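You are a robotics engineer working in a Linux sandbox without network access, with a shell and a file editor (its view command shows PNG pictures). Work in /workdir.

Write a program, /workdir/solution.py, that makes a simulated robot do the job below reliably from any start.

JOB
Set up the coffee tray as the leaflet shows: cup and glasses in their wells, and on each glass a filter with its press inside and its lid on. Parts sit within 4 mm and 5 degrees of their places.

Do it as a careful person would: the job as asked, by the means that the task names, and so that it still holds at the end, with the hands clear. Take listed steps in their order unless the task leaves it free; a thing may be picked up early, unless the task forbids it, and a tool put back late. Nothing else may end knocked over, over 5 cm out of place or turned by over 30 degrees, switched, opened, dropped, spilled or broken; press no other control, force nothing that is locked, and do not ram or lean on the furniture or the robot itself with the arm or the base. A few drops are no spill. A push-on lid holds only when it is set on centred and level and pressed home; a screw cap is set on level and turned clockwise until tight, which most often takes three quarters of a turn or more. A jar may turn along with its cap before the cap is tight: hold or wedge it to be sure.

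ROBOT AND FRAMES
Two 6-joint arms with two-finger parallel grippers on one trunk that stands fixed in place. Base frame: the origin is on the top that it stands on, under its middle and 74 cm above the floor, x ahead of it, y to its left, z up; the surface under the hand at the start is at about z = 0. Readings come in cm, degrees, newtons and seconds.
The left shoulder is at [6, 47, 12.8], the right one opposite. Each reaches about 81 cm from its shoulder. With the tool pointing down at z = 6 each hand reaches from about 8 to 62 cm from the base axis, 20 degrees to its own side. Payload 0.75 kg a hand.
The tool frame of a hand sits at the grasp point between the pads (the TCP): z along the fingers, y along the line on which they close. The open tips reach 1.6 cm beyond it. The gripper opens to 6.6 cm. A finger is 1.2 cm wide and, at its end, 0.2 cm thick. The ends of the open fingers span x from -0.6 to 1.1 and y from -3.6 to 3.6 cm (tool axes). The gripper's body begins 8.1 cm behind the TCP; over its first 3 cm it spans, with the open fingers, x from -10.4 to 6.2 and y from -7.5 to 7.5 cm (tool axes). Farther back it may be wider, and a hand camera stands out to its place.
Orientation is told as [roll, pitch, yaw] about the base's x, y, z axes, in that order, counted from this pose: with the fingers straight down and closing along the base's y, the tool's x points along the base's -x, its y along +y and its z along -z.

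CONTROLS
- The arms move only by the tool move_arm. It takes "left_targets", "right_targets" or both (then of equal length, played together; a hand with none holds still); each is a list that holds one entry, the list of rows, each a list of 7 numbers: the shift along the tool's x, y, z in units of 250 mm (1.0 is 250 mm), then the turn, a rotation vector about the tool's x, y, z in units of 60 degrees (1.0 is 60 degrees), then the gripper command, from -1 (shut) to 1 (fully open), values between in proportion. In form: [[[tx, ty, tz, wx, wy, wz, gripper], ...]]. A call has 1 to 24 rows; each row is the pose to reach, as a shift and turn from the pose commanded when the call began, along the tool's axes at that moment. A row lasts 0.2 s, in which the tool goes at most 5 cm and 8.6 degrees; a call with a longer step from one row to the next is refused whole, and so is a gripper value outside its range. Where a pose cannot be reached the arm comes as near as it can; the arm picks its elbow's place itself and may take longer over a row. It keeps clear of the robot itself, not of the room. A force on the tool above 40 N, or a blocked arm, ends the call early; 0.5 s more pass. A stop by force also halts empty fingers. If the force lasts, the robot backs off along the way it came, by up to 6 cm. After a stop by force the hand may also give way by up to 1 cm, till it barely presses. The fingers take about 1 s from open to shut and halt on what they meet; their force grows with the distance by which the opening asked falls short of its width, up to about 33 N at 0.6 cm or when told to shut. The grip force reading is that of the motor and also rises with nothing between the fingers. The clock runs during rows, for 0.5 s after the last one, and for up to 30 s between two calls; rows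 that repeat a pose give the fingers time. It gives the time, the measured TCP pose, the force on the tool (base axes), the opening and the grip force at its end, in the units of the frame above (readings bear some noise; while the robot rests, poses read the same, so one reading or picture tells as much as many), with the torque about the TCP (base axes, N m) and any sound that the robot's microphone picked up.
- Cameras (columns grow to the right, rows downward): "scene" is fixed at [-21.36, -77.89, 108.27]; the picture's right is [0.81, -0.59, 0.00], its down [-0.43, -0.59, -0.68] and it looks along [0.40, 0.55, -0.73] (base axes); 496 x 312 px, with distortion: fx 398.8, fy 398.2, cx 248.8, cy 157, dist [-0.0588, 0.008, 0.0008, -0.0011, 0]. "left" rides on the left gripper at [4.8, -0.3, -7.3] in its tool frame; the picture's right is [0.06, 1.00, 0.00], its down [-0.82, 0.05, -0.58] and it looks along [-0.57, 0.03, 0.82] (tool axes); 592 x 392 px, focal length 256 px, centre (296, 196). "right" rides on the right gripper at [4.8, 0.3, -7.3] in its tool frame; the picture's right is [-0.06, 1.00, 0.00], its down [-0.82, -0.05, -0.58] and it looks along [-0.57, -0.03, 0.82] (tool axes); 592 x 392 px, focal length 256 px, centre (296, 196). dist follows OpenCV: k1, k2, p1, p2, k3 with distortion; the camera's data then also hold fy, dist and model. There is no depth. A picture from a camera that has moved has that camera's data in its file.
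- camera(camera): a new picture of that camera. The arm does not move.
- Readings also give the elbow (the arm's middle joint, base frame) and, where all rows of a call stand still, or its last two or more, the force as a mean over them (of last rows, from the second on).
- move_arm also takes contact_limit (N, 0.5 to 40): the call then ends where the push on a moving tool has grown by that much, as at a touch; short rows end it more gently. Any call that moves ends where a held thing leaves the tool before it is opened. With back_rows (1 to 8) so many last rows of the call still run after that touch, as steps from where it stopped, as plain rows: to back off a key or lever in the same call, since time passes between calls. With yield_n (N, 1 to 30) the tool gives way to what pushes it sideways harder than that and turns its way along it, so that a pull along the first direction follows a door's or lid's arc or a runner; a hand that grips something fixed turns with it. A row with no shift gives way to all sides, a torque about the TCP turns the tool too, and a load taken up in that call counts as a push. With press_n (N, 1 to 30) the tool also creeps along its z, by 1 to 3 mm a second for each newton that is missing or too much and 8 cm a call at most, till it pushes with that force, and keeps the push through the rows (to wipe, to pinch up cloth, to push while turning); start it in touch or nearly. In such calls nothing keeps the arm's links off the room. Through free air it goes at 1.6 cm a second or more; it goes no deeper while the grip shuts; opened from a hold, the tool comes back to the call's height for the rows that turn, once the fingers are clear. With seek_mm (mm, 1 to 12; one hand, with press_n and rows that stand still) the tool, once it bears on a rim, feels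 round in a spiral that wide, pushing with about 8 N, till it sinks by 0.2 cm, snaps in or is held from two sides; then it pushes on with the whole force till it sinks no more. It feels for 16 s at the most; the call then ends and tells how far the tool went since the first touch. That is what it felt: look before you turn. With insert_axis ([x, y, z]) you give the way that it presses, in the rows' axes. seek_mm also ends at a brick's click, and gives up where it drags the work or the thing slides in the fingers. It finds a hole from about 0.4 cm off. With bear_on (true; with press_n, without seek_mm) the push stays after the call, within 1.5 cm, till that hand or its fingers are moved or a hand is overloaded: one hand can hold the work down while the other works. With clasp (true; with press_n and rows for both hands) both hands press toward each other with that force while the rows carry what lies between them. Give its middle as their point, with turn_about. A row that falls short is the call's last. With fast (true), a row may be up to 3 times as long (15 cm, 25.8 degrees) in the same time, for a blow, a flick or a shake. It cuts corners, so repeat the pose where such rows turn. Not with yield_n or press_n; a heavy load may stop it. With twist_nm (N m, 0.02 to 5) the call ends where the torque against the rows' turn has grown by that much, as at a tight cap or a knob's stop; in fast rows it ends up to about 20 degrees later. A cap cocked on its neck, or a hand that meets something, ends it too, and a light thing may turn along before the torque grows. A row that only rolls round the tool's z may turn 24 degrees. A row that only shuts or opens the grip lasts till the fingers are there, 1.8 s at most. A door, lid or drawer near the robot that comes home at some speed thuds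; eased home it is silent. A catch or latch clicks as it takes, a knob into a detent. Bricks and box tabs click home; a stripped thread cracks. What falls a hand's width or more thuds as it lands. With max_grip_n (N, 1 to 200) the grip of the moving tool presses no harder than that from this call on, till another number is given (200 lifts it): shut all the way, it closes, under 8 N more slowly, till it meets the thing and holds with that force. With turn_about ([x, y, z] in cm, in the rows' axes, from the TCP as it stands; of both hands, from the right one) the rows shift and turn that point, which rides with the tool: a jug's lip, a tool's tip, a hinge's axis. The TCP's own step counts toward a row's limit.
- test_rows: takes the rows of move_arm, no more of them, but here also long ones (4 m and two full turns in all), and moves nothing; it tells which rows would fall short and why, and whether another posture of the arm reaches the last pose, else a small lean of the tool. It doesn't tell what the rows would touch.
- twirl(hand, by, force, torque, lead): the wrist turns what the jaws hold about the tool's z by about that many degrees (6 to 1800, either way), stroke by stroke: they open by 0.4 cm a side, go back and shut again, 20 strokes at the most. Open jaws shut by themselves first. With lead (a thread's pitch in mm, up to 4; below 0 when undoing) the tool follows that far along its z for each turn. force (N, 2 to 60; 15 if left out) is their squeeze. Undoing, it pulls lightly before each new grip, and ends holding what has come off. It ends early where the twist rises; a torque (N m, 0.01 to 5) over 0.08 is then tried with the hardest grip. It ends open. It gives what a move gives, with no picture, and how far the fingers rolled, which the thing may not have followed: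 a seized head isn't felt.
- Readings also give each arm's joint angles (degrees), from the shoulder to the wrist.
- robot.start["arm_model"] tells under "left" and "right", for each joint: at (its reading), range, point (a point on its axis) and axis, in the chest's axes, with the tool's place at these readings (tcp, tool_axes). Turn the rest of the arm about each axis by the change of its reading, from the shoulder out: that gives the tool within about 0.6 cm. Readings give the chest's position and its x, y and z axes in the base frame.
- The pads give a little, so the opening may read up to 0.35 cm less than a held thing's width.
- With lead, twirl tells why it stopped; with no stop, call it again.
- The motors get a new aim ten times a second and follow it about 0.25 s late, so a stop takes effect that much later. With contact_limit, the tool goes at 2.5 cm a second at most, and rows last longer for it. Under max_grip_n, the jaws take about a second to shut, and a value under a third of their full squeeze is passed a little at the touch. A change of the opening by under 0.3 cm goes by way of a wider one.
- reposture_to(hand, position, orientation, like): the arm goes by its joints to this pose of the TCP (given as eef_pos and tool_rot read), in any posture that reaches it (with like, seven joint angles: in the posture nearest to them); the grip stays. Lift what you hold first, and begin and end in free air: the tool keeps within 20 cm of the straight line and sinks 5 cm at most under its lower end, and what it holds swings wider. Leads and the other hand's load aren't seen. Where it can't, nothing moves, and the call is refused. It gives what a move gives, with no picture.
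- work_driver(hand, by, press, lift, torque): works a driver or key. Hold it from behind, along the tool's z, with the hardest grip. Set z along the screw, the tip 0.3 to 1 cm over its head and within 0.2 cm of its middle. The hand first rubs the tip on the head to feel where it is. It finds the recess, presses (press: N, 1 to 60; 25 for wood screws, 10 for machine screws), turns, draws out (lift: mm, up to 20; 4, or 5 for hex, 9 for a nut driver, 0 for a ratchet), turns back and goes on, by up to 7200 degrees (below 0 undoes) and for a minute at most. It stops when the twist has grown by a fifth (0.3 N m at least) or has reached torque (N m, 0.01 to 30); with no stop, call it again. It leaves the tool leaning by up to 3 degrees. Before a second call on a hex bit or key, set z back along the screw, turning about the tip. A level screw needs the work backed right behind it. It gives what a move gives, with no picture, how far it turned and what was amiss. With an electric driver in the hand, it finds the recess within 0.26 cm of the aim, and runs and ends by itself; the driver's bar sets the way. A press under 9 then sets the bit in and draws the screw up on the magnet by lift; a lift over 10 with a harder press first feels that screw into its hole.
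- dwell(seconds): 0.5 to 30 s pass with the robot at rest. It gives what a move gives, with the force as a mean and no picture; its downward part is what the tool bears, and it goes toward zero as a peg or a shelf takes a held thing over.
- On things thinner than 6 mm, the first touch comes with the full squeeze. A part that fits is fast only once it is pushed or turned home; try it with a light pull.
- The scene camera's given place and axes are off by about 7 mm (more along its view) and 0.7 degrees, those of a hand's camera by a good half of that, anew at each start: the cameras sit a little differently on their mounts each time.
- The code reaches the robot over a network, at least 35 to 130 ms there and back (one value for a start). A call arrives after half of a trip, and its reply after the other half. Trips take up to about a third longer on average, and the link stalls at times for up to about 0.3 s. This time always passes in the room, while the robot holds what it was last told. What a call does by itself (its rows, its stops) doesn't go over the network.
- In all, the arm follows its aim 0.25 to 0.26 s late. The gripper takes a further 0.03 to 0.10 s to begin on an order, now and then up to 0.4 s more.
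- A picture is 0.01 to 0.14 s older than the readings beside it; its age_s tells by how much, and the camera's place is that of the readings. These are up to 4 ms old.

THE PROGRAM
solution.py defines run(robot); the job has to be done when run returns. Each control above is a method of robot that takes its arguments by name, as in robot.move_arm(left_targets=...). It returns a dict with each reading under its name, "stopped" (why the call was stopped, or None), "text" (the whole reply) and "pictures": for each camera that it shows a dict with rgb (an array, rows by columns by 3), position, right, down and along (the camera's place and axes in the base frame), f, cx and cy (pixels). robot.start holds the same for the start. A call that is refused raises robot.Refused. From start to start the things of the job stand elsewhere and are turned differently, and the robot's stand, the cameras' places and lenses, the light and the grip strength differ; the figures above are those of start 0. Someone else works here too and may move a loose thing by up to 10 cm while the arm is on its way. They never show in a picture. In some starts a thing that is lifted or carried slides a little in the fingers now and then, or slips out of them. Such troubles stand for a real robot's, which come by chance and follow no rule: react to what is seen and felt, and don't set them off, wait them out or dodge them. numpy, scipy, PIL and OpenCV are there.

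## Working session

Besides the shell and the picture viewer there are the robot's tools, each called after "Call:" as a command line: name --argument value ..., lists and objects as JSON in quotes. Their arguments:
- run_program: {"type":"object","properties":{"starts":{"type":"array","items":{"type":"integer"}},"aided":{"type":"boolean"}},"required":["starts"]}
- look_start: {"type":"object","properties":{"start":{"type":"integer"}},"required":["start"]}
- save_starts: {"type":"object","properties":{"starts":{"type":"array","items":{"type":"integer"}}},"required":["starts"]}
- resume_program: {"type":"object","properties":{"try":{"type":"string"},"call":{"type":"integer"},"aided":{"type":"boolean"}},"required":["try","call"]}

Start 0 reads:
time: 0.0
left_eef_pos: [36.77, 19.65, 21.31]
left_tool_rot: [0.7, 0.7, -0.2]
left_force: [-0.1, -0.7, 0.4]
left_moment: [0.01, -0.03, -0.02]
left_finger_gap: 6.6
left_grasp_force: 0.0
left_joint angles: [41.6, 10.9, 0.0, 78.8, 0.0, 91.3, 41.3]
left_elbow: [14.6, 39.41, 41.09]
right_eef_pos: [33.22, -11.6, 24.13]
right_tool_rot: [-0.6, 0.7, 0.3]
right_force: [-0.2, 0.0, -0.3]
right_moment: [-0.03, 0.02, 0.02]
right_finger_gap: 6.6
right_grasp_force: 0.0
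right_joint angles: [52.3, 18.9, 0.0, 61.8, 0.2, 100.2, 52.0]
right_elbow: [15.4, -34.79, 39.29]
chest position: [-0.01, 0.0, 12.79]
chest axes: [[1.0, 0.0004, 0.0], [-0.0004, 1.0, 0.0], [0.0, 0.0, 1.0]]
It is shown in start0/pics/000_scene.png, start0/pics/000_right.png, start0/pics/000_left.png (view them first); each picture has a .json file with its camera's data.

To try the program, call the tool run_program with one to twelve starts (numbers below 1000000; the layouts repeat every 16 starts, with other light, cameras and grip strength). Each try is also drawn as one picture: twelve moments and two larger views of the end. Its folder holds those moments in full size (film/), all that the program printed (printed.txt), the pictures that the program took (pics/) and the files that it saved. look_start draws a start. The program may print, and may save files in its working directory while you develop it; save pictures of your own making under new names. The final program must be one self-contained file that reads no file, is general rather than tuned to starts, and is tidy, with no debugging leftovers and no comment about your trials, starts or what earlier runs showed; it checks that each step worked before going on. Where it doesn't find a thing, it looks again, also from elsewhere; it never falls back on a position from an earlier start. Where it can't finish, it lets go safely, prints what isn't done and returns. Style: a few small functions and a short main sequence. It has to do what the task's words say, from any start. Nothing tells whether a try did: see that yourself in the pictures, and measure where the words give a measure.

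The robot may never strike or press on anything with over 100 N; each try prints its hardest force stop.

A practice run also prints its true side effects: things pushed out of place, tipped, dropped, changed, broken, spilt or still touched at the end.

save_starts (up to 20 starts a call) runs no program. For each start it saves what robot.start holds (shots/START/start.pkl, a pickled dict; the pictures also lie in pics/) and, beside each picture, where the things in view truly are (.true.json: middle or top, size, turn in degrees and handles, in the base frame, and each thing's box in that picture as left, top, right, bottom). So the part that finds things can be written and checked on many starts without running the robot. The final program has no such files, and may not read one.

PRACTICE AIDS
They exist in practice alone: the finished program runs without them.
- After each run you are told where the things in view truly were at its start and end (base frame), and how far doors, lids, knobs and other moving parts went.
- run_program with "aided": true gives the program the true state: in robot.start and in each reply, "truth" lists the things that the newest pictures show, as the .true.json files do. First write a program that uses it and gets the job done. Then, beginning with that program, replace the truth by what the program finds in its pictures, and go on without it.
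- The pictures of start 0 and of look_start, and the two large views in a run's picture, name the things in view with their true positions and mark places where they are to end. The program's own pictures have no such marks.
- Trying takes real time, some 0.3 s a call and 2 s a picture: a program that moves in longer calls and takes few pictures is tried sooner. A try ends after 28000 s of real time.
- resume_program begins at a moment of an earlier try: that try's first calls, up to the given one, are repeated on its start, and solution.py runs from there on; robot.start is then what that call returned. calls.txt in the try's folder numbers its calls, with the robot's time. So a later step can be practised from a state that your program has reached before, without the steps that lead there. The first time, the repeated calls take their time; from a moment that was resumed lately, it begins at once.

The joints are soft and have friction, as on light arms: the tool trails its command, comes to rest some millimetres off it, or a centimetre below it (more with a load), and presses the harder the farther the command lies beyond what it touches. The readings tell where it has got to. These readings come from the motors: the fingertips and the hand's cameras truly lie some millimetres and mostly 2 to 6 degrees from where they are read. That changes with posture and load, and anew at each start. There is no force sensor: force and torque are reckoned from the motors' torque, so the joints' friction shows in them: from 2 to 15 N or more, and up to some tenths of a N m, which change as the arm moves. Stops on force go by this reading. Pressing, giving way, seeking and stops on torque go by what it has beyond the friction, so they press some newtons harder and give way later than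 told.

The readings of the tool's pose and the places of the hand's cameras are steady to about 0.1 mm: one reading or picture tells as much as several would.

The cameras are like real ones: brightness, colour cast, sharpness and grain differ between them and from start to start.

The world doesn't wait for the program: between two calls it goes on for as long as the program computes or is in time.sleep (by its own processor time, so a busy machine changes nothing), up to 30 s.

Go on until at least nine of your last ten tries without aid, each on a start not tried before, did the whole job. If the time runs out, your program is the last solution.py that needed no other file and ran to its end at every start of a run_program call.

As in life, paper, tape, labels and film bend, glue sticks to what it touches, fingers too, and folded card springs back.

```bash
cd /workdir; ls -laR . | head -50; cat start0/pics/*.json; nproc; free -g; python3 -c "import cv2, scipy, numpy, sys; print(cv2.__version__, scipy.__version__, numpy.__version__, sys.version)"
```

```text
.:
total 16
drwxr-xr-x  4 agent agent 4096 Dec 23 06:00 .
drwxr-xr-x 22 root  root  4096 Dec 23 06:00 ..
drwxr-xr-x  2 agent agent 4096 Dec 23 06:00 pics
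drwxr-xr-x  3 agent agent 4096 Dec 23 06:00 start0

./pics:
total 8
drwxr-xr-x 2 agent agent 4096 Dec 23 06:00 .
drwxr-xr-x 4 agent agent 4096 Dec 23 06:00 ..

./start0:
total 12
drwxr-xr-x 3 agent agent 4096 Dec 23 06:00 .
drwxr-xr-x 4 agent agent 4096 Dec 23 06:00 ..
drwxr-xr-x 2 agent agent 4096 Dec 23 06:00 pics

./start0/pics:
total 860
drwxr-xr-x 2 agent agent   4096 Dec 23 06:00 .
drwxr-xr-x 3 agent agent   4096 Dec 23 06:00 ..
-rw-r--r-- 1 agent agent    194 Jan  1  1970 000_left.json
-rw-r--r-- 1 agent agent 317713 Jan  1  1970 000_left.png
-rw-r--r-- 1 agent agent    197 Jan  1  1970 000_right.json
-rw-r--r-- 1 agent agent 303457 Jan  1  1970 000_right.png
-rw-r--r-- 1 agent agent    276 Jan  1  1970 000_scene.json
-rw-r--r-- 1 agent agent 232836 Jan  1  1970 000_scene.png
{"position": [32.1, 19.28, 28.74], "right": [-0.0558, 0.9984, 0.0117], "down": [0.8229, 0.0393, 0.5669], "along": [0.5655, 0.0413, -0.8237], "f": 255.7, "cx": 296.0, "cy": 196.0, "age_s": 0.122}{"position": [28.51, -11.23, 31.44], "right": [0.0537, 0.9985, -0.0121], "down": [0.8227, -0.0374, 0.5672], "along": [0.566, -0.0405, -0.8234], "f": 255.7, "cx": 296.0, "cy": 196.0, "age_s": 0.118}{"position": [-21.36, -77.89, 108.27], "right": [0.8057, -0.5924, 0.0], "down": [-0.4333, -0.5894, -0.6818], "along": [0.4039, 0.5493, -0.7316], "f": 398.8, "cx": 248.8, "cy": 157.0, "fy": 398.2, "dist": [-0.0588, 0.008, 0.0008, -0.0011, 0], "model": "radial", "age_s": 0.128}2
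               total        used        free      shared  buff/cache   available
Mem:               3           0           3           0           0           3
Swap:              0           0           0
4.12.0 1.16.1 2.3.5 3.13.15 (main, Aug  5 2026, 12:25:43) [GCC 15.3.0]
```

View /workdir/start0/pics/000_scene.png

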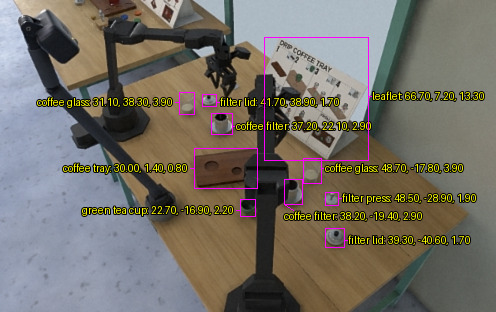

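View /workdir/start0/pics/000_right.png

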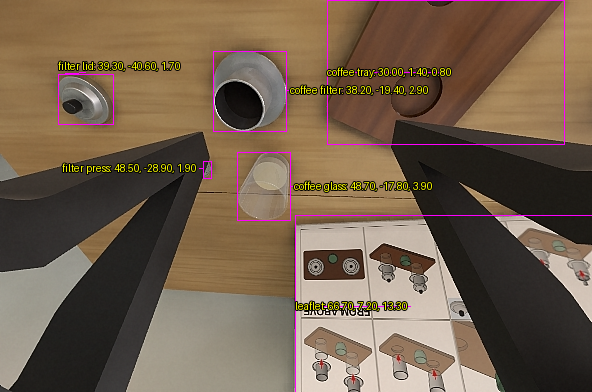

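View /workdir/start0/pics/000_left.png

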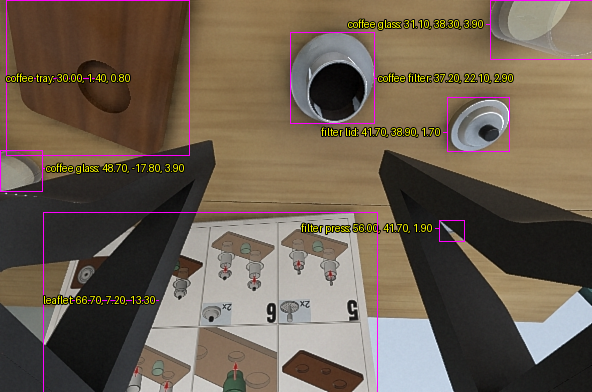

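Call:
save_starts --starts '[0,1,2,3,4,5,6,7,8,9,10,11,12,13,14,15]'

```text
shots/0: start.pkl, pics/000_scene.true.json, pics/000_right.true.json, pics/000_left.true.json
shots/1: start.pkl, pics/000_scene.true.json, pics/000_right.true.json, pics/000_left.true.json
shots/2: start.pkl, pics/000_scene.true.json, pics/000_right.true.json, pics/000_left.true.json
shots/3: start.pkl, pics/000_scene.true.json, pics/000_right.true.json, pics/000_left.true.json
shots/4: start.pkl, pics/000_scene.true.json, pics/000_right.true.json, pics/000_left.true.json
shots/5: start.pkl, pics/000_scene.true.json, pics/000_right.true.json, pics/000_left.true.json
shots/6: start.pkl, pics/000_scene.true.json, pics/000_right.true.json, pics/000_left.true.json
shots/7: start.pkl, pics/000_scene.true.json, pics/000_right.true.json, pics/000_left.true.json
shots/8: start.pkl, pics/000_scene.true.json, pics/000_right.true.json, pics/000_left.true.json
shots/9: start.pkl, pics/000_scene.true.json, pics/000_right.true.json, pics/000_left.true.json
shots/10: start.pkl, pics/000_scene.true.json, pics/000_right.true.json, pics/000_left.true.json
shots/11: start.pkl, pics/000_scene.true.json, pics/000_right.true.json, pics/000_left.true.json
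shots/12: start.pkl, pics/000_scene.true.json, pics/000_right.true.json, pics/000_left.true.json
shots/13: start.pkl, pics/000_scene.true.json, pics/000_right.true.json, pics/000_left.true.json
shots/14: start.pkl, pics/000_scene.true.json, pics/000_right.true.json, pics/000_left.true.json
shots/15: start.pkl, pics/000_scene.true.json, pics/000_right.true.json, pics/000_left.true.json
```

```bash
cd /workdir; ls -R shots/0; cat shots/0/pics/000_scene.true.json; echo; cat shots/0/pics/000_left.true.json; python3 -c "
import pickle
d=pickle.load(open('shots/0/start.pkl','rb'))
for k,v in d.items():
    if k=='pictures':
        for c,p in v.items(): print(c,{a:(b.shape if hasattr(b,'shape') else b) for a,b in p.items()})
    else: print(k,':',v)
"
```

```text
shots/0:
pics
start.pkl

shots/0/pics:
000_left.json
000_left.png
000_left.true.json
000_right.json
000_right.png
000_right.true.json
000_scene.json
000_scene.png
000_scene.true.json
{"time_s": 0.0, "things": [{"name": "coffee tray", "centre": [30.0, 1.4, 0.8], "size": [29.0, 14.0, 1.6], "yaw": -24.0, "tilt": 0, "foot_top_z": [0.0, 1.6], "box": [194, 148, 257, 188]}, {"name": "coffee glass", "centre": [31.1, 38.3, 3.9], "size": [6.0, 6.0, 7.8], "yaw": -107.0, "tilt": 0, "foot_top_z": [0.0, 7.8], "box": [179, 92, 194, 114]}, {"name": "coffee filter", "centre": [37.2, 22.1, 2.9], "size": [8.3, 8.3, 5.8], "yaw": 112.0, "tilt": 0, "foot_top_z": [0.0, 5.8], "box": [211, 113, 232, 134]}, {"name": "filter press", "centre": [56.0, 41.7, 1.9], "size": [4.4, 4.4, 3.7], "yaw": 121.0, "tilt": 0, "foot_top_z": [0.0, 3.7]}, {"name": "filter lid", "centre": [41.7, 38.9, 1.7], "size": [6.0, 6.0, 3.3], "yaw": 71.0, "tilt": 0, "foot_top_z": [0.0, 3.3], "box": [202, 94, 216, 106]}, {"name": "coffee glass", "centre": [48.7, -17.8, 3.9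], "size": [6.0, 6.0, 7.8], "yaw": 98.0, "tilt": 0, "foot_top_z": [0.0, 7.8], "box": [303, 158, 321, 183]}, {"name": "coffee filter", "centre": [38.2, -19.4, 2.9], "size": [8.3, 8.3, 5.8], "yaw": -72.0, "tilt": 0, "foot_top_z": [0.0, 5.8], "box": [284, 179, 302, 204]}, {"name": "filter press", "centre": [48.5, -28.9, 1.9], "size": [4.4, 4.4, 3.7], "yaw": 80.0, "tilt": 0, "foot_top_z": [0.0, 3.7], "box": [325, 192, 338, 205]}, {"name": "filter lid", "centre": [39.3, -40.6, 1.7], "size": [6.0, 6.0, 3.3], "yaw": 73.0, "tilt": 0, "foot_top_z": [0.0, 3.3], "box": [325, 228, 344, 247]}, {"name": "green tea cup", "centre": [22.7, -16.9, 2.2], "size": [5.0, 5.0, 4.4], "yaw": 147.0, "tilt": 0, "foot_top_z": [0.0, 4.4], "box": [240, 199, 255, 216]}, {"name": "leaflet", "centre": [66.7, 7.2, 13.3], "size": [42.0, 19.3, 26.5], "yaw": -83.0, "tilt": 0, "foot_top_z": [0.0, 26.5], "box": [264, 37, 368, 160]}]}
{"time_s": 0.0, "things": [{"name": "coffee tray", "centre": [30.0, 1.4, 0.8], "size": [29.0, 14.0, 1.6], "yaw": -24.0, "tilt": 0, "foot_top_z": [0.0, 1.6], "box": [6, 0, 189, 155]}, {"name": "coffee glass", "centre": [31.1, 38.3, 3.9], "size": [6.0, 6.0, 7.8], "yaw": -107.0, "tilt": 0, "foot_top_z": [0.0, 7.8], "box": [490, 0, 592, 59]}, {"name": "coffee filter", "centre": [37.2, 22.1, 2.9], "size": [8.3, 8.3, 5.8], "yaw": 112.0, "tilt": 0, "foot_top_z": [0.0, 5.8], "box": [290, 32, 374, 123]}, {"name": "filter press", "centre": [56.0, 41.7, 1.9], "size": [4.4, 4.4, 3.7], "yaw": 121.0, "tilt": 0, "foot_top_z": [0.0, 3.7], "box": [439, 220, 464, 241]}, {"name": "filter lid", "centre": [41.7, 38.9, 1.7], "size": [6.0, 6.0, 3.3], "yaw": 71.0, "tilt": 0, "foot_top_z": [0.0, 3.3], "box": [447, 97, 509, 151]}, {"name": "coffee glass", "centre": [48.7, -17.8, 3.9], "size": [6.0, 6.0, 7.8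], "yaw": 98.0, "tilt": 0, "foot_top_z": [0.0, 7.8], "box": [0, 150, 42, 191]}, {"name": "coffee filter", "centre": [38.2, -19.4, 2.9], "size": [8.3, 8.3, 5.8], "yaw": -72.0, "tilt": 0, "foot_top_z": [0.0, 5.8]}, {"name": "filter press", "centre": [48.5, -28.9, 1.9], "size": [4.4, 4.4, 3.7], "yaw": 80.0, "tilt": 0, "foot_top_z": [0.0, 3.7]}, {"name": "filter lid", "centre": [39.3, -40.6, 1.7], "size": [6.0, 6.0, 3.3], "yaw": 73.0, "tilt": 0, "foot_top_z": [0.0, 3.3]}, {"name": "green tea cup", "centre": [22.7, -16.9, 2.2], "size": [5.0, 5.0, 4.4], "yaw": 147.0, "tilt": 0, "foot_top_z": [0.0, 4.4]}, {"name": "leaflet", "centre": [66.7, 7.2, 13.3], "size": [42.0, 19.3, 26.5], "yaw": -83.0, "tilt": 0, "foot_top_z": [0.0, 26.5], "box": [43, 212, 377, 392]}]}stopped : None
text : time: 0.0
left_eef_pos: [36.77, 19.65, 21.31]
left_tool_rot: [0.7, 0.7, -0.2]
left_force: [-0.1, -0.7, 0.4]
left_moment: [0.01, -0.03, -0.02]
left_finger_gap: 6.6
left_grasp_force: 0.0
left_joint angles: [41.6, 10.9, 0.0, 78.8, 0.0, 91.3, 41.3]
left_elbow: [14.6, 39.41, 41.09]
right_eef_pos: [33.22, -11.6, 24.13]
right_tool_rot: [-0.6, 0.7, 0.3]
right_force: [-0.2, 0.0, -0.3]
right_moment: [-0.03, 0.02, 0.02]
right_finger_gap: 6.6
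right_grasp_force: 0.0
right_joint angles: [52.3, 18.9, 0.0, 61.8, 0.2, 100.2, 52.0]
right_elbow: [15.4, -34.79, 39.29]
chest position: [-0.01, 0.0, 12.79]
chest axes: [[1.0, 0.0004, 0.0], [-0.0004, 1.0, 0.0], [0.0, 0.0, 1.0]]
time : 0.0
left_eef_pos : [36.77, 19.65, 21.31]
left_tool_rot : [0.7, 0.7, -0.2]
left_force : [-0.1, -0.7, 0.4]
left_moment : [0.01, -0.03, -0.02]
left_finger_gap : 6.6
left_grasp_force : 0.0
left_joint angles : [41.6, 10.9, 0.0, 78.8, 0.0, 91.3, 41.3]
left_elbow : [14.6, 39.41, 41.09]
right_eef_pos : [33.22, -11.6, 24.13]
right_tool_rot : [-0.6, 0.7, 0.3]
right_force : [-0.2, 0.0, -0.3]
right_moment : [-0.03, 0.02, 0.02]
right_finger_gap : 6.6
right_grasp_force : 0.0
right_joint angles : [52.3, 18.9, 0.0, 61.8, 0.2, 100.2, 52.0]
right_elbow : [15.4, -34.79, 39.29]
chest position : [-0.01, 0.0, 12.79]
chest axes : [[1.0, 0.0004, 0.0], [-0.0004, 1.0, 0.0], [0.0, 0.0, 1.0]]
scene {'position': (3,), 'right': (3,), 'down': (3,), 'along': (3,), 'f': 398.8, 'cx': 248.8, 'cy': 157.0, 'fy': 398.2, 'dist': (5,), 'model': 'radial', 'age_s': 0.128, 'rgb': (312, 496, 3)}
right {'position': (3,), 'right': (3,), 'down': (3,), 'along': (3,), 'f': 255.7, 'cx': 296.0, 'cy': 196.0, 'age_s': 0.118, 'rgb': (392, 592, 3)}
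left {'position': (3,), 'right': (3,), 'down': (3,), 'along': (3,), 'f': 255.7, 'cx': 296.0, 'cy': 196.0, 'age_s': 0.122, 'rgb': (392, 592, 3)}
arm_model : {'left': {'at': [41.64, 10.89, 0.0, 78.81, -0.02, 91.29, 41.34], 'range': [[-175.0, 175.0], [-104.0, 70.0], [0.0, 0.0], [2.0, 178.0], [-175.0, 175.0], [-105.0, 126.0], [-175.0, 175.0]], 'point': [[6.0, 47.0, -4.8], [6.0, 47.0, 0.0], [6.0, 47.0, 0.0], [14.61, 39.35, 28.34], [29.55, 26.06, 28.44], [37.03, 19.42, 28.49], [36.89, 19.54, 18.02]], 'axis': [[0.0, 0.0, -1.0], [0.6644, 0.7474, 0.0], [0.0, 0.0, 0.0], [0.6644, 0.7474, 0.0], [-0.7474, 0.6644, -0.0052], [0.6644, 0.7474, 0.0003], [0.0127, -0.0117, 0.9999]], 'slides': [False, False, False, False, False, False, False], 'tcp': [36.78, 19.65, 8.52], 'tool_axes': [[-0.9999, 0.0043, 0.012], [0.0044, 0.9999, 0.0117], [-0.0119, 0.0117, -0.9999]]}, 'right': {'at': [52.35, 18.89, 0.0, 61.84, 0.18, 100.2, 52.0], 'range': [[-175.0, 175.0], [-104.0, 70.0], [0.0, 0.0], [2.0, 178.0], [-175.0, 175.0], [-105.0, 126.0], [-175.0, 175.0]], 'point': [[6.0, -47.0, -4.8], [6.0, -47.0, 0.0], [6.0, -47.0, 0.0], [15.37, -34.85, 26.46], [27.43, -19.22, 29.69], [33.46, -11.41, 31.3], [33.33, -11.52, 20.82]], 'axis': [[0.0, 0.0, 1.0], [-0.7917, 0.6109, 0.0], [0.0, 0.0, 0.0], [-0.7917, 0.6109, 0.0], [0.6029, 0.7814, 0.1612], [-0.792, 0.6105, 0.003], [-0.0123, -0.0109, -0.9999]], 'slides': [False, False, False, False, False, False, False], 'tcp': [33.22, -11.63, 11.33], 'tool_axes': [[-0.9999, -0.0057, 0.0115], [-0.0058, 0.9999, -0.0108], [-0.0115, -0.0109, -0.9999]]}}
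```

```bash
cd /workdir; python3 -c "
import json,cv2,numpy as np
for s in range(16):
    t=json.load(open(f'shots/{s}/pics/000_scene.true.json'))
    c=json.load(open(f'shots/{s}/pics/000_scene.json'))
    print('---',s,c['position'],c['f'])
    for x in t['things']: print('  ',x['name'],x['centre'],x['size'],x['yaw'],'' if 'box' in x else 'HIDDEN', {k:v for k,v in x.items() if k not in('name','centre','size','yaw','box','tilt','foot_top_z')})
ims=[cv2.imread(f'shots/{s}/pics/000_scene.png') for s in range(16)]
print([i.shape for i in ims])
m=np.vstack([np.hstack(ims[i*4:i*4+4]) for i in range(4)])
cv2.imwrite('m_scene.png',m)
"
```

```text
--- 0 [-21.36, -77.89, 108.27] 398.8
   coffee tray [30.0, 1.4, 0.8] [29.0, 14.0, 1.6] -24.0  {}
   coffee glass [31.1, 38.3, 3.9] [6.0, 6.0, 7.8] -107.0  {}
   coffee filter [37.2, 22.1, 2.9] [8.3, 8.3, 5.8] 112.0  {}
   filter press [56.0, 41.7, 1.9] [4.4, 4.4, 3.7] 121.0 HIDDEN {}
   filter lid [41.7, 38.9, 1.7] [6.0, 6.0, 3.3] 71.0  {}
   coffee glass [48.7, -17.8, 3.9] [6.0, 6.0, 7.8] 98.0  {}
   coffee filter [38.2, -19.4, 2.9] [8.3, 8.3, 5.8] -72.0  {}
   filter press [48.5, -28.9, 1.9] [4.4, 4.4, 3.7] 80.0  {}
   filter lid [39.3, -40.6, 1.7] [6.0, 6.0, 3.3] 73.0  {}
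   green tea cup [22.7, -16.9, 2.2] [5.0, 5.0, 4.4] 147.0  {}
   leaflet [66.7, 7.2, 13.3] [42.0, 19.3, 26.5] -83.0  {}
--- 1 [-12.42, 100.51, 96.23] 398.8
   coffee tray [30.9, -0.6, 0.8] [29.0, 14.0, 1.6] -86.0  {}
   coffee glass [36.0, 23.1, 3.9] [6.0, 6.0, 7.8] 163.0  {}
   coffee filter [14.4, 16.3, 2.9] [8.3, 8.3, 5.8] -168.0  {}
   filter press [44.7, 25.1, 1.9] [4.4, 4.4, 3.7] -176.0  {}
   filter lid [39.3, 39.1, 1.7] [6.0, 6.0, 3.3] 112.0  {}
   coffee glass [46.7, -35.6, 3.9] [6.0, 6.0, 7.8] 155.0  {}
   coffee filter [42.0, -24.2, 2.9] [8.3, 8.3, 5.8] -92.0  {}
   filter press [45.6, 0.8, 1.9] [4.4, 4.4, 3.7] 83.0  {}
   filter lid [22.2, -35.6, 1.7] [6.0, 6.0, 3.3] -84.0  {}
   green tea cup [19.0, -23.7, 2.2] [5.0, 5.0, 4.4] -166.0  {}
   leaflet [63.4, 5.2, 13.3] [42.0, 19.3, 26.5] -95.0  {}
--- 2 [-10.73, 76.81, 116.48] 398.8
   coffee tray [37.8, -6.1, 0.8] [29.0, 14.0, 1.6] 162.0  {}
   coffee glass [46.2, 14.3, 3.9] [6.0, 6.0, 7.8] 91.0  {}
   coffee filter [14.1, 3.9, 2.9] [8.3, 8.3, 5.8] -8.0  {}
   filter press [37.2, 11.3, 1.9] [4.4, 4.4, 3.7] -14.0  {}
   filter lid [42.5, 38.0, 1.7] [6.0, 6.0, 3.3] 98.0  {}
   coffee glass [44.5, -26.3, 3.9] [6.0, 6.0, 7.8] -174.0  {}
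   coffee filter [30.3, -23.1, 2.9] [8.3, 8.3, 5.8] -91.0  {}
   filter press [48.9, -38.5, 1.9] [4.4, 4.4, 3.7] 144.0  {}
   filter lid [60.0, -26.4, 1.7] [6.0, 6.0, 3.3] 167.0 HIDDEN {}
   green tea cup [24.4, -35.1, 2.2] [5.0, 5.0, 4.4] 15.0  {}
   leaflet [67.8, 3.8, 13.3] [42.0, 19.3, 26.5] -87.0  {}
--- 3 [-39.51, 51.88, 118.04] 398.8
   coffee tray [27.5, 7.3, 0.8] [29.0, 14.0, 1.6] 9.0  {}
   coffee glass [37.3, 25.9, 3.9] [6.0, 6.0, 7.8] -86.0  {}
   coffee filter [24.9, 24.7, 2.9] [8.3, 8.3, 5.8] -124.0  {}
   filter press [52.5, 32.6, 1.9] [4.4, 4.4, 3.7] 80.0  {}
   filter lid [11.7, 27.3, 1.7] [6.0, 6.0, 3.3] -23.0  {}
   coffee glass [51.2, -29.2, 3.9] [6.0, 6.0, 7.8] -146.0  {}
   coffee filter [26.7, -20.0, 2.9] [8.3, 8.3, 5.8] 125.0  {}
   filter press [25.0, -32.4, 1.9] [4.4, 4.4, 3.7] -91.0  {}
   filter lid [35.4, -32.6, 1.7] [6.0, 6.0, 3.3] -6.0  {}
   green tea cup [4.8, -13.1, 2.2] [5.0, 5.0, 4.4] -180.0  {}
   leaflet [59.7, 2.7, 13.3] [42.0, 19.3, 26.5] -81.0  {}
--- 4 [-25.89, -71.68, 103.24] 398.8
   coffee tray [42.3, -4.8, 0.8] [29.0, 14.0, 1.6] -86.0  {}
   coffee glass [37.0, 16.9, 3.9] [6.0, 6.0, 7.8] -101.0  {}
   coffee filter [49.9, 37.8, 2.9] [8.3, 8.3, 5.8] -128.0  {}
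   filter press [45.4, 22.6, 1.9] [4.4, 4.4, 3.7] 71.0  {}
   filter lid [29.6, 33.1, 1.7] [6.0, 6.0, 3.3] 23.0  {}
   coffee glass [56.6, -31.4, 3.9] [6.0, 6.0, 7.8] 15.0  {}
   coffee filter [37.6, -34.9, 2.9] [8.3, 8.3, 5.8] 45.0  {}
   filter press [24.2, -18.1, 1.9] [4.4, 4.4, 3.7] 157.0  {}
   filter lid [14.1, -34.5, 1.7] [6.0, 6.0, 3.3] -92.0  {}
   green tea cup [28.2, 5.7, 2.2] [5.0, 5.0, 4.4] 84.0  {}
   leaflet [67.5, 4.5, 13.3] [42.0, 19.3, 26.5] -90.0  {}
--- 5 [-23.13, -52.69, 115.16] 398.8
   coffee tray [41.2, 1.9, 0.8] [29.0, 14.0, 1.6] -91.0  {}
   coffee glass [45.3, 24.0, 3.9] [6.0, 6.0, 7.8] -45.0  {}
   coffee filter [22.2, 21.5, 2.9] [8.3, 8.3, 5.8] 100.0  {}
   filter press [38.0, 40.9, 1.9] [4.4, 4.4, 3.7] -17.0  {}
   filter lid [18.7, 34.6, 1.7] [6.0, 6.0, 3.3] 51.0  {}
   coffee glass [17.3, -30.0, 3.9] [6.0, 6.0, 7.8] 119.0  {}
   coffee filter [16.5, -14.9, 2.9] [8.3, 8.3, 5.8] 152.0  {}
   filter press [53.3, 13.9, 1.9] [4.4, 4.4, 3.7] -13.0  {}
   filter lid [44.6, -24.9, 1.7] [6.0, 6.0, 3.3] 57.0  {}
   green tea cup [18.8, -4.2, 2.2] [5.0, 5.0, 4.4] -70.0  {}
   leaflet [68.9, 7.8, 13.3] [42.0, 19.3, 26.5] -86.0  {}
--- 6 [-26.89, 53.21, 71.46] 392.5
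   coffee tray [34.9, 3.0, 0.8] [29.0, 14.0, 1.6] -91.0  {}
   coffee glass [13.1, 11.3, 3.9] [6.0, 6.0, 7.8] -171.0  {}
   coffee filter [44.7, 26.0, 2.9] [8.3, 8.3, 5.8] -94.0  {}
   filter press [11.6, 21.5, 1.9] [4.4, 4.4, 3.7] -129.0  {}
   filter lid [27.0, 39.3, 1.7] [6.0, 6.0, 3.3] -26.0  {}
   coffee glass [41.5, -38.6, 3.9] [6.0, 6.0, 7.8] -123.0  {}
   coffee filter [34.5, -21.7, 2.9] [8.3, 8.3, 5.8] -28.0  {}
   filter press [47.2, 1.9, 1.9] [4.4, 4.4, 3.7] -2.0  {}
   filter lid [21.7, -30.7, 1.7] [6.0, 6.0, 3.3] -97.0  {}
   green tea cup [20.5, -17.8, 2.2] [5.0, 5.0, 4.4] 92.0  {}
   leaflet [61.7, -2.5, 13.3] [42.0, 19.3, 26.5] -91.0  {}
--- 7 [0.7, -21.17, 102.17] 272.9
   coffee tray [31.9, 3.2, 0.8] [29.0, 14.0, 1.6] -86.0  {}
   coffee glass [34.5, 24.8, 3.9] [6.0, 6.0, 7.8] 64.0  {}
   coffee filter [51.8, 30.6, 2.9] [8.3, 8.3, 5.8] -96.0 HIDDEN {}
   filter press [31.0, 36.9, 1.9] [4.4, 4.4, 3.7] -5.0  {}
   filter lid [23.7, 24.4, 1.7] [6.0, 6.0, 3.3] 95.0  {}
   coffee glass [43.7, -35.3, 3.9] [6.0, 6.0, 7.8] -172.0  {}
   coffee filter [25.6, -25.0, 2.9] [8.3, 8.3, 5.8] -167.0  {}
   filter press [46.9, -1.2, 1.9] [4.4, 4.4, 3.7] 115.0  {}
   filter lid [19.5, -42.3, 1.7] [6.0, 6.0, 3.3] -31.0  {}
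   green tea cup [16.9, -4.7, 2.2] [5.0, 5.0, 4.4] 108.0  {}
   leaflet [63.1, -3.2, 13.3] [42.0, 19.3, 26.5] -85.0  {}
--- 8 [-102.15, -131.07, 139.93] 398.8
   coffee tray [31.2, 4.5, 0.8] [29.0, 14.0, 1.6] -96.0  {}
   coffee glass [51.0, 31.4, 3.9] [6.0, 6.0, 7.8] 21.0  {}
   coffee filter [15.0, 19.8, 2.9] [8.3, 8.3, 5.8] -164.0  {}
   filter press [36.6, 28.9, 1.9] [4.4, 4.4, 3.7] 104.0  {}
   filter lid [11.9, 34.7, 1.7] [6.0, 6.0, 3.3] -82.0  {}
   coffee glass [6.9, -10.6, 3.9] [6.0, 6.0, 7.8] -156.0  {}
   coffee filter [18.6, -30.7, 2.9] [8.3, 8.3, 5.8] 9.0  {}
   filter press [37.4, -24.7, 1.9] [4.4, 4.4, 3.7] 128.0 HIDDEN {}
   filter lid [45.8, -27.2, 1.7] [6.0, 6.0, 3.3] -167.0  {}
   green tea cup [18.7, -18.6, 2.2] [5.0, 5.0, 4.4] -119.0  {}
   leaflet [59.3, 3.8, 13.3] [42.0, 19.3, 26.5] -92.0  {}
--- 9 [-4.96, 68.58, 99.01] 313.6
   coffee tray [25.5, 3.5, 0.8] [29.0, 14.0, 1.6] -89.0  {}
   coffee glass [31.4, 48.9, 3.9] [6.0, 6.0, 7.8] -56.0  {}
   coffee filter [5.2, 22.5, 2.9] [8.3, 8.3, 5.8] 117.0  {}
   filter press [37.9, 17.8, 1.9] [4.4, 4.4, 3.7] 72.0  {}
   filter lid [30.3, 25.9, 1.7] [6.0, 6.0, 3.3] 102.0  {}
   coffee glass [38.0, -23.0, 3.9] [6.0, 6.0, 7.8] -137.0  {}
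   coffee filter [49.9, -24.7, 2.9] [8.3, 8.3, 5.8] 175.0  {}
   filter press [29.2, -15.7, 1.9] [4.4, 4.4, 3.7] -79.0  {}
   filter lid [28.0, -24.2, 1.7] [6.0, 6.0, 3.3] -113.0  {}
   green tea cup [11.0, -3.1, 2.2] [5.0, 5.0, 4.4] 27.0  {}
   leaflet [59.2, 2.5, 13.3] [42.0, 19.3, 26.5] -90.0  {}
--- 10 [16.01, -76.6, 77.0] 320.7
   coffee tray [33.1, -11.2, 0.8] [29.0, 14.0, 1.6] -97.0  {}
   coffee glass [43.3, 29.0, 3.9] [6.0, 6.0, 7.8] -121.0 HIDDEN {}
   filter press [46.4, 10.5, 1.9] [4.4, 4.4, 3.7] -24.0  {}
   filter lid [24.4, 15.9, 1.7] [6.0, 6.0, 3.3] 102.0  {}
   coffee glass [41.5, -44.4, 3.9] [6.0, 6.0, 7.8] -108.0  {}
   coffee filter [42.7, -33.7, 2.9] [8.3, 8.3, 5.8] 86.0  {}
   filter press [15.8, -34.9, 1.9] [4.4, 4.4, 3.7] 77.0  {}
   filter lid [14.5, -18.6, 1.7] [6.0, 6.0, 3.3] -76.0  {}
   leaflet [64.6, -18.1, 13.3] [42.0, 19.3, 26.5] -85.0  {}
--- 11 [-10.13, -79.66, 117.55] 398.8
   coffee tray [32.0, -4.7, 0.8] [29.0, 14.0, 1.6] -110.0  {}
   coffee glass [50.7, 25.2, 3.9] [6.0, 6.0, 7.8] -29.0  {}
   coffee filter [36.8, 21.1, 2.9] [8.3, 8.3, 5.8] -142.0  {}
   filter press [32.9, 35.3, 1.9] [4.4, 4.4, 3.7] -71.0  {}
   filter lid [13.3, 30.9, 1.7] [6.0, 6.0, 3.3] 160.0  {}
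   coffee glass [43.5, -41.9, 3.9] [6.0, 6.0, 7.8] -85.0  {}
   coffee filter [24.1, -27.6, 2.9] [8.3, 8.3, 5.8] -97.0  {}
   filter press [5.0, -25.7, 1.9] [4.4, 4.4, 3.7] -89.0  {}
   filter lid [5.1, -10.4, 1.7] [6.0, 6.0, 3.3] 161.0  {}
   green tea cup [34.3, -32.4, 2.2] [5.0, 5.0, 4.4] 177.0  {}
   leaflet [59.4, -8.3, 13.3] [42.0, 19.3, 26.5] -92.0  {}
--- 12 [-45.11, 143.94, 156.59] 398.8
   coffee tray [23.5, -1.0, 0.8] [29.0, 14.0, 1.6] 54.0  {}
   coffee glass [44.3, 0.3, 3.9] [6.0, 6.0, 7.8] 71.0  {}
   coffee filter [20.1, 26.3, 2.9] [8.3, 8.3, 5.8] -113.0  {}
   filter press [38.0, 19.5, 1.9] [4.4, 4.4, 3.7] 153.0  {}
   filter lid [38.2, 33.2, 1.7] [6.0, 6.0, 3.3] 131.0  {}
   coffee glass [39.7, -32.4, 3.9] [6.0, 6.0, 7.8] -180.0  {}
   coffee filter [31.6, -23.0, 2.9] [8.3, 8.3, 5.8] -90.0  {}
   filter press [22.7, -33.5, 1.9] [4.4, 4.4, 3.7] 172.0  {}
   filter lid [43.9, -15.3, 1.7] [6.0, 6.0, 3.3] -117.0  {}
   green tea cup [17.1, -23.4, 2.2] [5.0, 5.0, 4.4] -150.0  {}
   leaflet [63.0, 4.5, 13.3] [42.0, 19.3, 26.5] -95.0  {}
--- 13 [9.32, -59.95, 95.97] 315.4
   coffee tray [41.1, -4.7, 0.8] [29.0, 14.0, 1.6] -93.0  {}
   coffee glass [53.4, 24.3, 3.9] [6.0, 6.0, 7.8] -144.0  {}
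   coffee filter [20.2, 1.1, 2.9] [8.3, 8.3, 5.8] 25.0  {}
   filter press [37.8, 24.8, 1.9] [4.4, 4.4, 3.7] 93.0  {}
   filter lid [33.4, 36.8, 1.7] [6.0, 6.0, 3.3] 69.0  {}
   coffee glass [56.2, -40.8, 3.9] [6.0, 6.0, 7.8] -61.0  {}
   coffee filter [27.0, -38.1, 2.9] [8.3, 8.3, 5.8] -122.0  {}
   filter press [40.2, -30.0, 1.9] [4.4, 4.4, 3.7] 28.0  {}
   filter lid [52.8, -25.2, 1.7] [6.0, 6.0, 3.3] 4.0  {}
   green tea cup [18.4, -15.5, 2.2] [5.0, 5.0, 4.4] -52.0  {}
   leaflet [70.3, -6.9, 13.3] [42.0, 19.3, 26.5] -94.0  {}
--- 14 [-34.34, 134.21, 116.42] 398.8
   coffee tray [44.0, 8.0, 0.8] [29.0, 14.0, 1.6] -87.0  {}
   coffee glass [51.0, 36.5, 3.9] [6.0, 6.0, 7.8] -146.0  {}
   coffee filter [16.0, 15.0, 2.9] [8.3, 8.3, 5.8] 165.0  {}
   filter press [48.8, 49.5, 1.9] [4.4, 4.4, 3.7] 35.0  {}
   filter lid [38.8, 32.2, 1.7] [6.0, 6.0, 3.3] 161.0  {}
   coffee glass [39.7, -40.4, 3.9] [6.0, 6.0, 7.8] -57.0  {}
   coffee filter [47.3, -17.2, 2.9] [8.3, 8.3, 5.8] -127.0 HIDDEN {}
   filter press [33.9, -22.5, 1.9] [4.4, 4.4, 3.7] 82.0  {}
   filter lid [35.7, -31.2, 1.7] [6.0, 6.0, 3.3] -94.0  {}
   green tea cup [22.8, -11.4, 2.2] [5.0, 5.0, 4.4] 68.0  {}
   leaflet [68.1, -0.4, 13.3] [42.0, 19.3, 26.5] -98.0  {}
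--- 15 [-34.38, -108.65, 137.83] 398.8
   coffee tray [33.6, -6.8, 0.8] [29.0, 14.0, 1.6] -89.0  {}
   coffee glass [58.9, 19.2, 3.9] [6.0, 6.0, 7.8] 138.0  {}
   coffee filter [20.8, 24.6, 2.9] [8.3, 8.3, 5.8] 128.0  {}
   filter press [45.8, -13.7, 1.9] [4.4, 4.4, 3.7] 38.0  {}
   filter lid [39.1, 21.6, 1.7] [6.0, 6.0, 3.3] -57.0  {}
   coffee glass [42.4, -45.2, 3.9] [6.0, 6.0, 7.8] -37.0  {}
   coffee filter [29.4, -29.2, 2.9] [8.3, 8.3, 5.8] -62.0  {}
   filter press [45.3, -32.4, 1.9] [4.4, 4.4, 3.7] 90.0  {}
   filter lid [5.8, -23.1, 1.7] [6.0, 6.0, 3.3] 9.0  {}
   green tea cup [18.9, 7.5, 2.2] [5.0, 5.0, 4.4] -43.0  {}
   leaflet [62.6, -13.2, 13.3] [42.0, 19.3, 26.5] -91.0  {}
[(312, 496, 3), (312, 496, 3), (312, 496, 3), (312, 496, 3), (312, 496, 3), (312, 496, 3), (312, 496, 3), (312, 496, 3), (312, 496, 3), (312, 496, 3), (312, 496, 3), (312, 496, 3), (312, 496, 3), (312, 496, 3), (312, 496, 3), (312, 496, 3)]
```

View /workdir/m_scene.png

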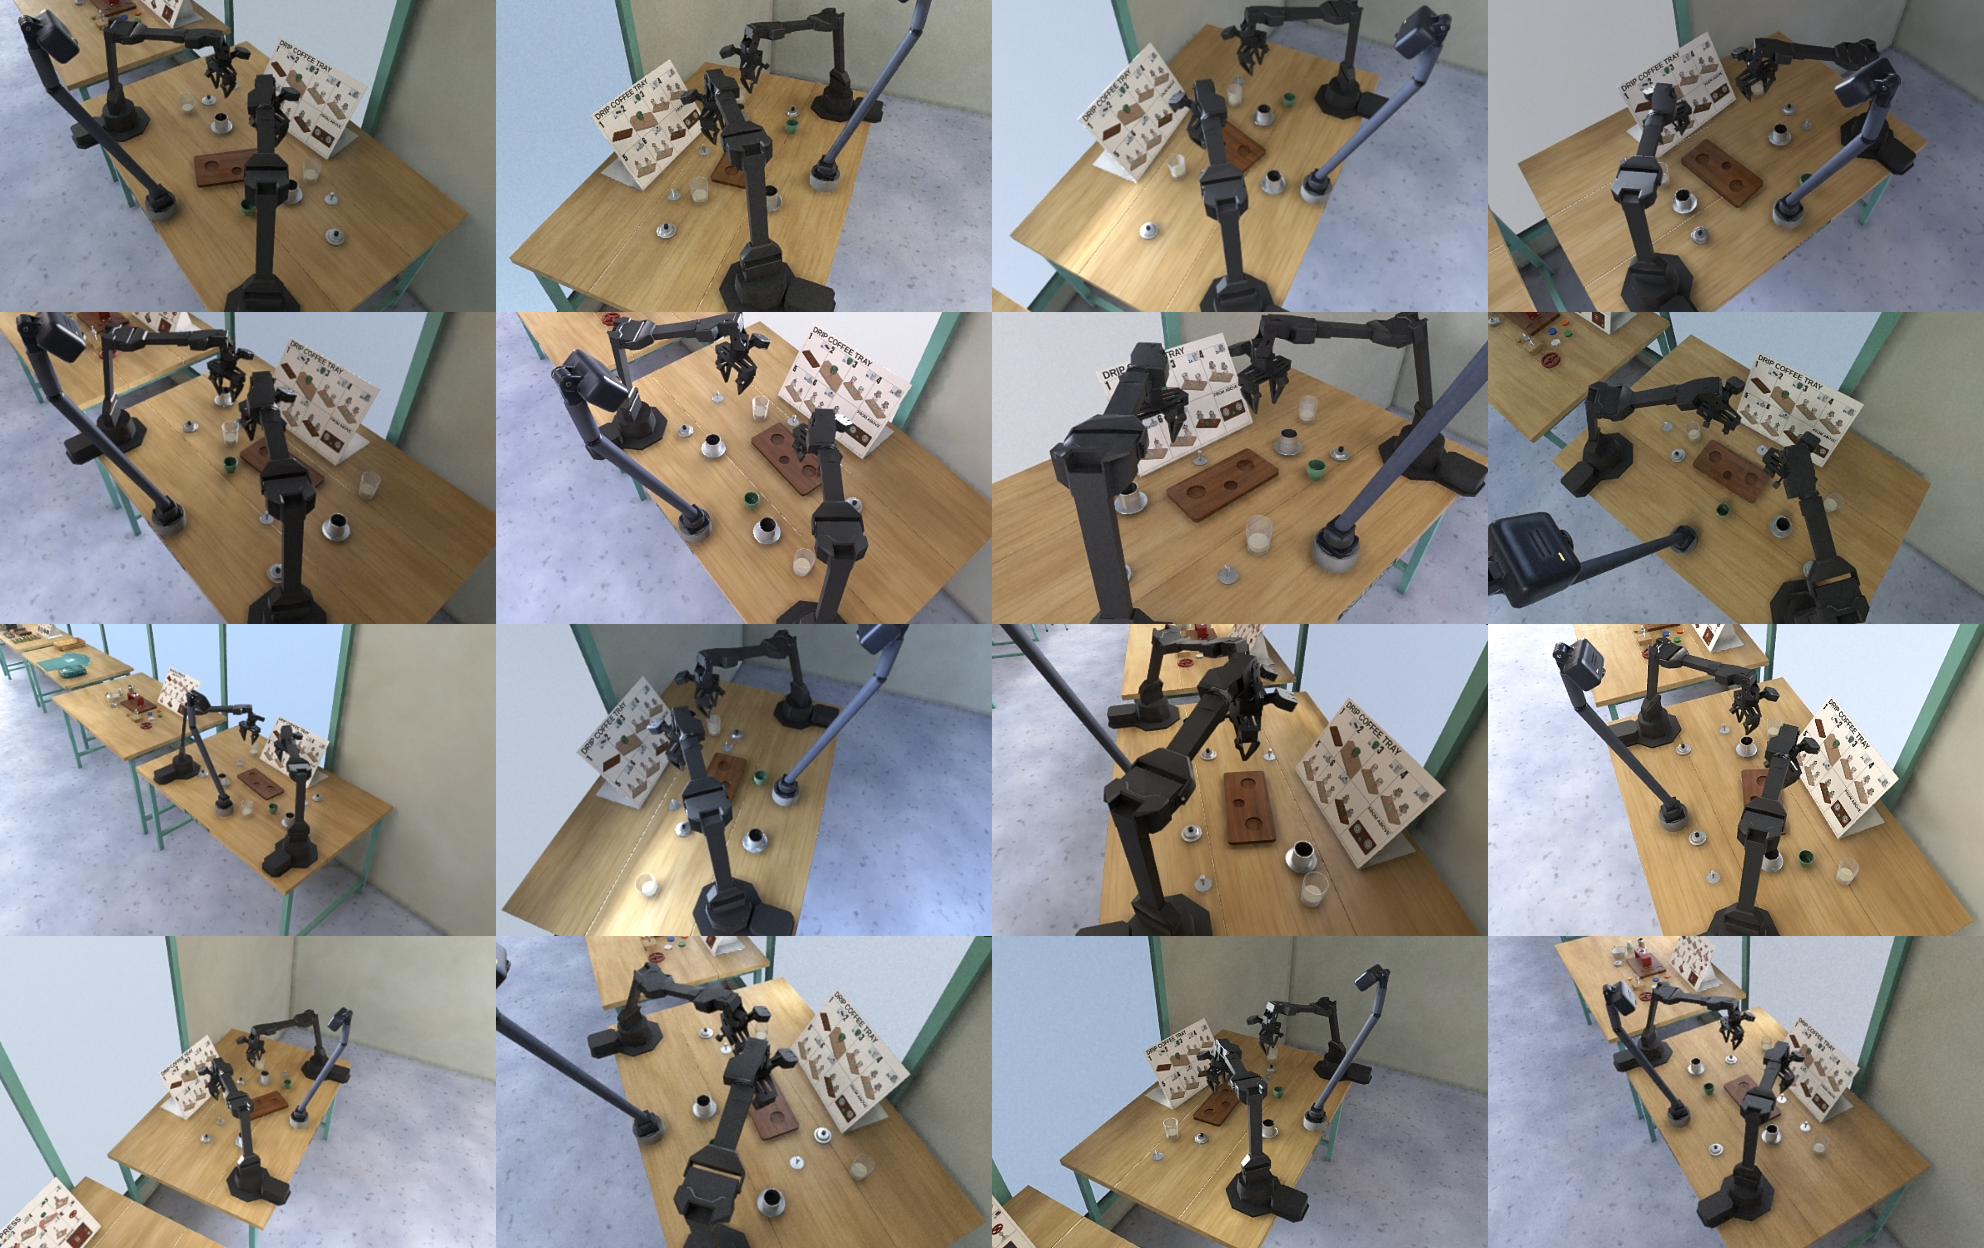

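```bash
cd /workdir; python3 -c "
import json,cv2,numpy as np,pickle
for h in ('left','right'):
    ims=[cv2.imread(f'shots/{s}/pics/000_{h}.png') for s in range(16)]
    print([i.shape for i in ims])
    m=np.vstack([np.hstack(ims[i*4:i*4+4]) for i in range(4)])
    cv2.imwrite(f'm_{h}.png',cv2.resize(m,None,fx=0.84,fy=0.84,interpolation=cv2.INTER_AREA))
for s in range(16):
    d=pickle.load(open(f'shots/{s}/start.pkl','rb'))
    print(s,d['left_eef_pos'],d['left_tool_rot'],d['right_eef_pos'],d['right_tool_rot'],d['chest position'],d['arm_model']['left']['point'][1],d['arm_model']['right']['point'][1],d['pictures']['left']['f'],d['pictures']['right']['f'], [k for k in d['pictures']['left']])
"
```

```text
[(392, 592, 3), (392, 592, 3), (392, 592, 3), (392, 592, 3), (392, 592, 3), (392, 592, 3), (392, 592, 3), (392, 592, 3), (392, 592, 3), (392, 592, 3), (392, 592, 3), (392, 592, 3), (392, 592, 3), (392, 592, 3), (392, 592, 3), (392, 592, 3)]
[(392, 592, 3), (392, 592, 3), (392, 592, 3), (392, 592, 3), (392, 592, 3), (392, 592, 3), (392, 592, 3), (392, 592, 3), (392, 592, 3), (392, 592, 3), (392, 592, 3), (392, 592, 3), (392, 592, 3), (392, 592, 3), (392, 592, 3), (392, 592, 3)]
0 [36.77, 19.65, 21.31] [0.7, 0.7, -0.2] [33.22, -11.6, 24.13] [-0.6, 0.7, 0.3] [-0.01, 0.0, 12.79] [6.0, 47.0, 0.0] [6.0, -47.0, 0.0] 255.7 255.7 ['position', 'right', 'down', 'along', 'f', 'cx', 'cy', 'age_s', 'rgb']
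1 [32.58, 13.46, 21.29] [0.7, 0.5, -0.2] [32.23, -14.41, 23.78] [-0.8, 0.5, 0.3] [0.01, -0.01, 12.8] [6.0, 47.0, 0.0] [6.0, -47.0, 0.0] 255.7 255.7 ['position', 'right', 'down', 'along', 'f', 'cx', 'cy', 'age_s', 'rgb']
2 [32.98, 12.41, 24.47] [0.7, 0.6, -0.3] [35.03, -22.74, 24.36] [-0.6, 0.5, 0.2] [0.0, 0.01, 12.81] [6.0, 47.0, 0.0] [6.0, -47.0, 0.0] 255.7 255.7 ['position', 'right', 'down', 'along', 'f', 'cx', 'cy', 'age_s', 'rgb']
3 [36.8, 19.63, 21.32] [0.6, 0.7, -0.2] [32.83, -12.91, 23.83] [-0.6, 0.6, 0.2] [0.02, -0.01, 12.79] [6.0, 47.0, 0.0] [6.0, -47.0, 0.0] 255.7 255.7 ['position', 'right', 'down', 'along', 'f', 'cx', 'cy', 'age_s', 'rgb']
4 [37.43, 18.36, 21.3] [0.6, 0.7, -0.2] [26.8, -10.57, 26.81] [-0.8, 0.5, 0.3] [0.0, 0.02, 12.8] [6.0, 47.0, 0.0] [6.0, -47.0, 0.0] 255.7 255.7 ['position', 'right', 'down', 'along', 'f', 'cx', 'cy', 'age_s', 'rgb']
5 [30.06, 18.51, 29.29] [0.6, 0.6, -0.2] [32.59, -13.45, 21.25] [-0.7, 0.6, 0.3] [0.01, 0.02, 12.8] [6.0, 47.0, 0.0] [6.0, -47.0, 0.0] 255.7 255.7 ['position', 'right', 'down', 'along', 'f', 'cx', 'cy', 'age_s', 'rgb']
6 [36.84, 19.48, 21.3] [0.5, 0.7, -0.1] [33.74, -10.21, 21.17] [-0.7, 0.6, 0.3] [0.0, -0.01, 12.78] [6.0, 47.0, 0.0] [6.0, -47.0, 0.0] 255.7 255.7 ['position', 'right', 'down', 'along', 'f', 'cx', 'cy', 'age_s', 'rgb']
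7 [33.71, 10.44, 25.51] [0.7, 0.6, -0.2] [30.73, -17.33, 26.92] [-0.7, 0.4, 0.3] [0.01, -0.0, 12.81] [6.0, 47.0, 0.0] [6.0, -47.0, 0.0] 255.7 255.7 ['position', 'right', 'down', 'along', 'f', 'cx', 'cy', 'age_s', 'rgb']
8 [36.46, 20.16, 21.28] [0.5, 0.8, -0.1] [31.83, -15.12, 25.0] [-0.5, 0.6, 0.4] [-0.01, -0.01, 12.8] [6.0, 47.0, 0.0] [6.0, -47.0, 0.0] 255.7 255.7 ['position', 'right', 'down', 'along', 'f', 'cx', 'cy', 'age_s', 'rgb']
9 [32.99, 12.29, 21.25] [0.7, 0.6, -0.3] [33.47, -10.96, 24.54] [-0.7, 0.4, 0.3] [0.02, 0.01, 12.8] [6.0, 47.0, 0.0] [6.0, -47.0, 0.0] 255.7 255.7 ['position', 'right', 'down', 'along', 'f', 'cx', 'cy', 'age_s', 'rgb']
10 [34.37, 7.63, 23.38] [0.8, 0.6, -0.2] [30.04, -18.67, 29.84] [-0.6, 0.5, 0.3] [0.03, 0.02, 12.79] [6.0, 47.0, 0.0] [6.0, -47.0, 0.0] 255.7 255.7 ['position', 'right', 'down', 'along', 'f', 'cx', 'cy', 'age_s', 'rgb']
11 [32.36, 13.83, 21.28] [0.5, 0.7, -0.3] [33.23, -11.72, 21.23] [-0.6, 0.6, 0.4] [-0.0, -0.02, 12.81] [6.0, 47.0, 0.0] [6.0, -47.0, 0.0] 255.7 255.7 ['position', 'right', 'down', 'along', 'f', 'cx', 'cy', 'age_s', 'rgb']
12 [36.86, 19.43, 21.4] [0.5, 0.7, -0.3] [32.9, -12.71, 21.35] [-0.7, 0.6, 0.3] [0.0, 0.0, 12.81] [6.0, 47.0, 0.0] [6.0, -47.0, 0.0] 255.7 255.7 ['position', 'right', 'down', 'along', 'f', 'cx', 'cy', 'age_s', 'rgb']
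13 [34.75, 5.95, 21.16] [0.8, 0.6, -0.2] [30.79, -17.29, 25.52] [-0.6, 0.5, 0.3] [-0.01, -0.02, 12.81] [6.0, 47.0, 0.0] [6.0, -47.0, 0.0] 255.7 255.7 ['position', 'right', 'down', 'along', 'f', 'cx', 'cy', 'age_s', 'rgb']
14 [35.98, 21.15, 21.3] [0.6, 0.6, -0.2] [27.6, -8.56, 27.42] [-0.8, 0.4, 0.2] [0.01, -0.0, 12.79] [6.0, 47.0, 0.0] [6.0, -47.0, 0.0] 255.7 255.7 ['position', 'right', 'down', 'along', 'f', 'cx', 'cy', 'age_s', 'rgb']
15 [33.51, 10.92, 21.24] [0.8, 0.5, -0.2] [36.12, -20.8, 21.28] [-0.6, 0.7, 0.3] [-0.01, 0.0, 12.82] [6.0, 47.0, 0.0] [6.0, -47.0, 0.0] 255.7 255.7 ['position', 'right', 'down', 'along', 'f', 'cx', 'cy', 'age_s', 'rgb']
```

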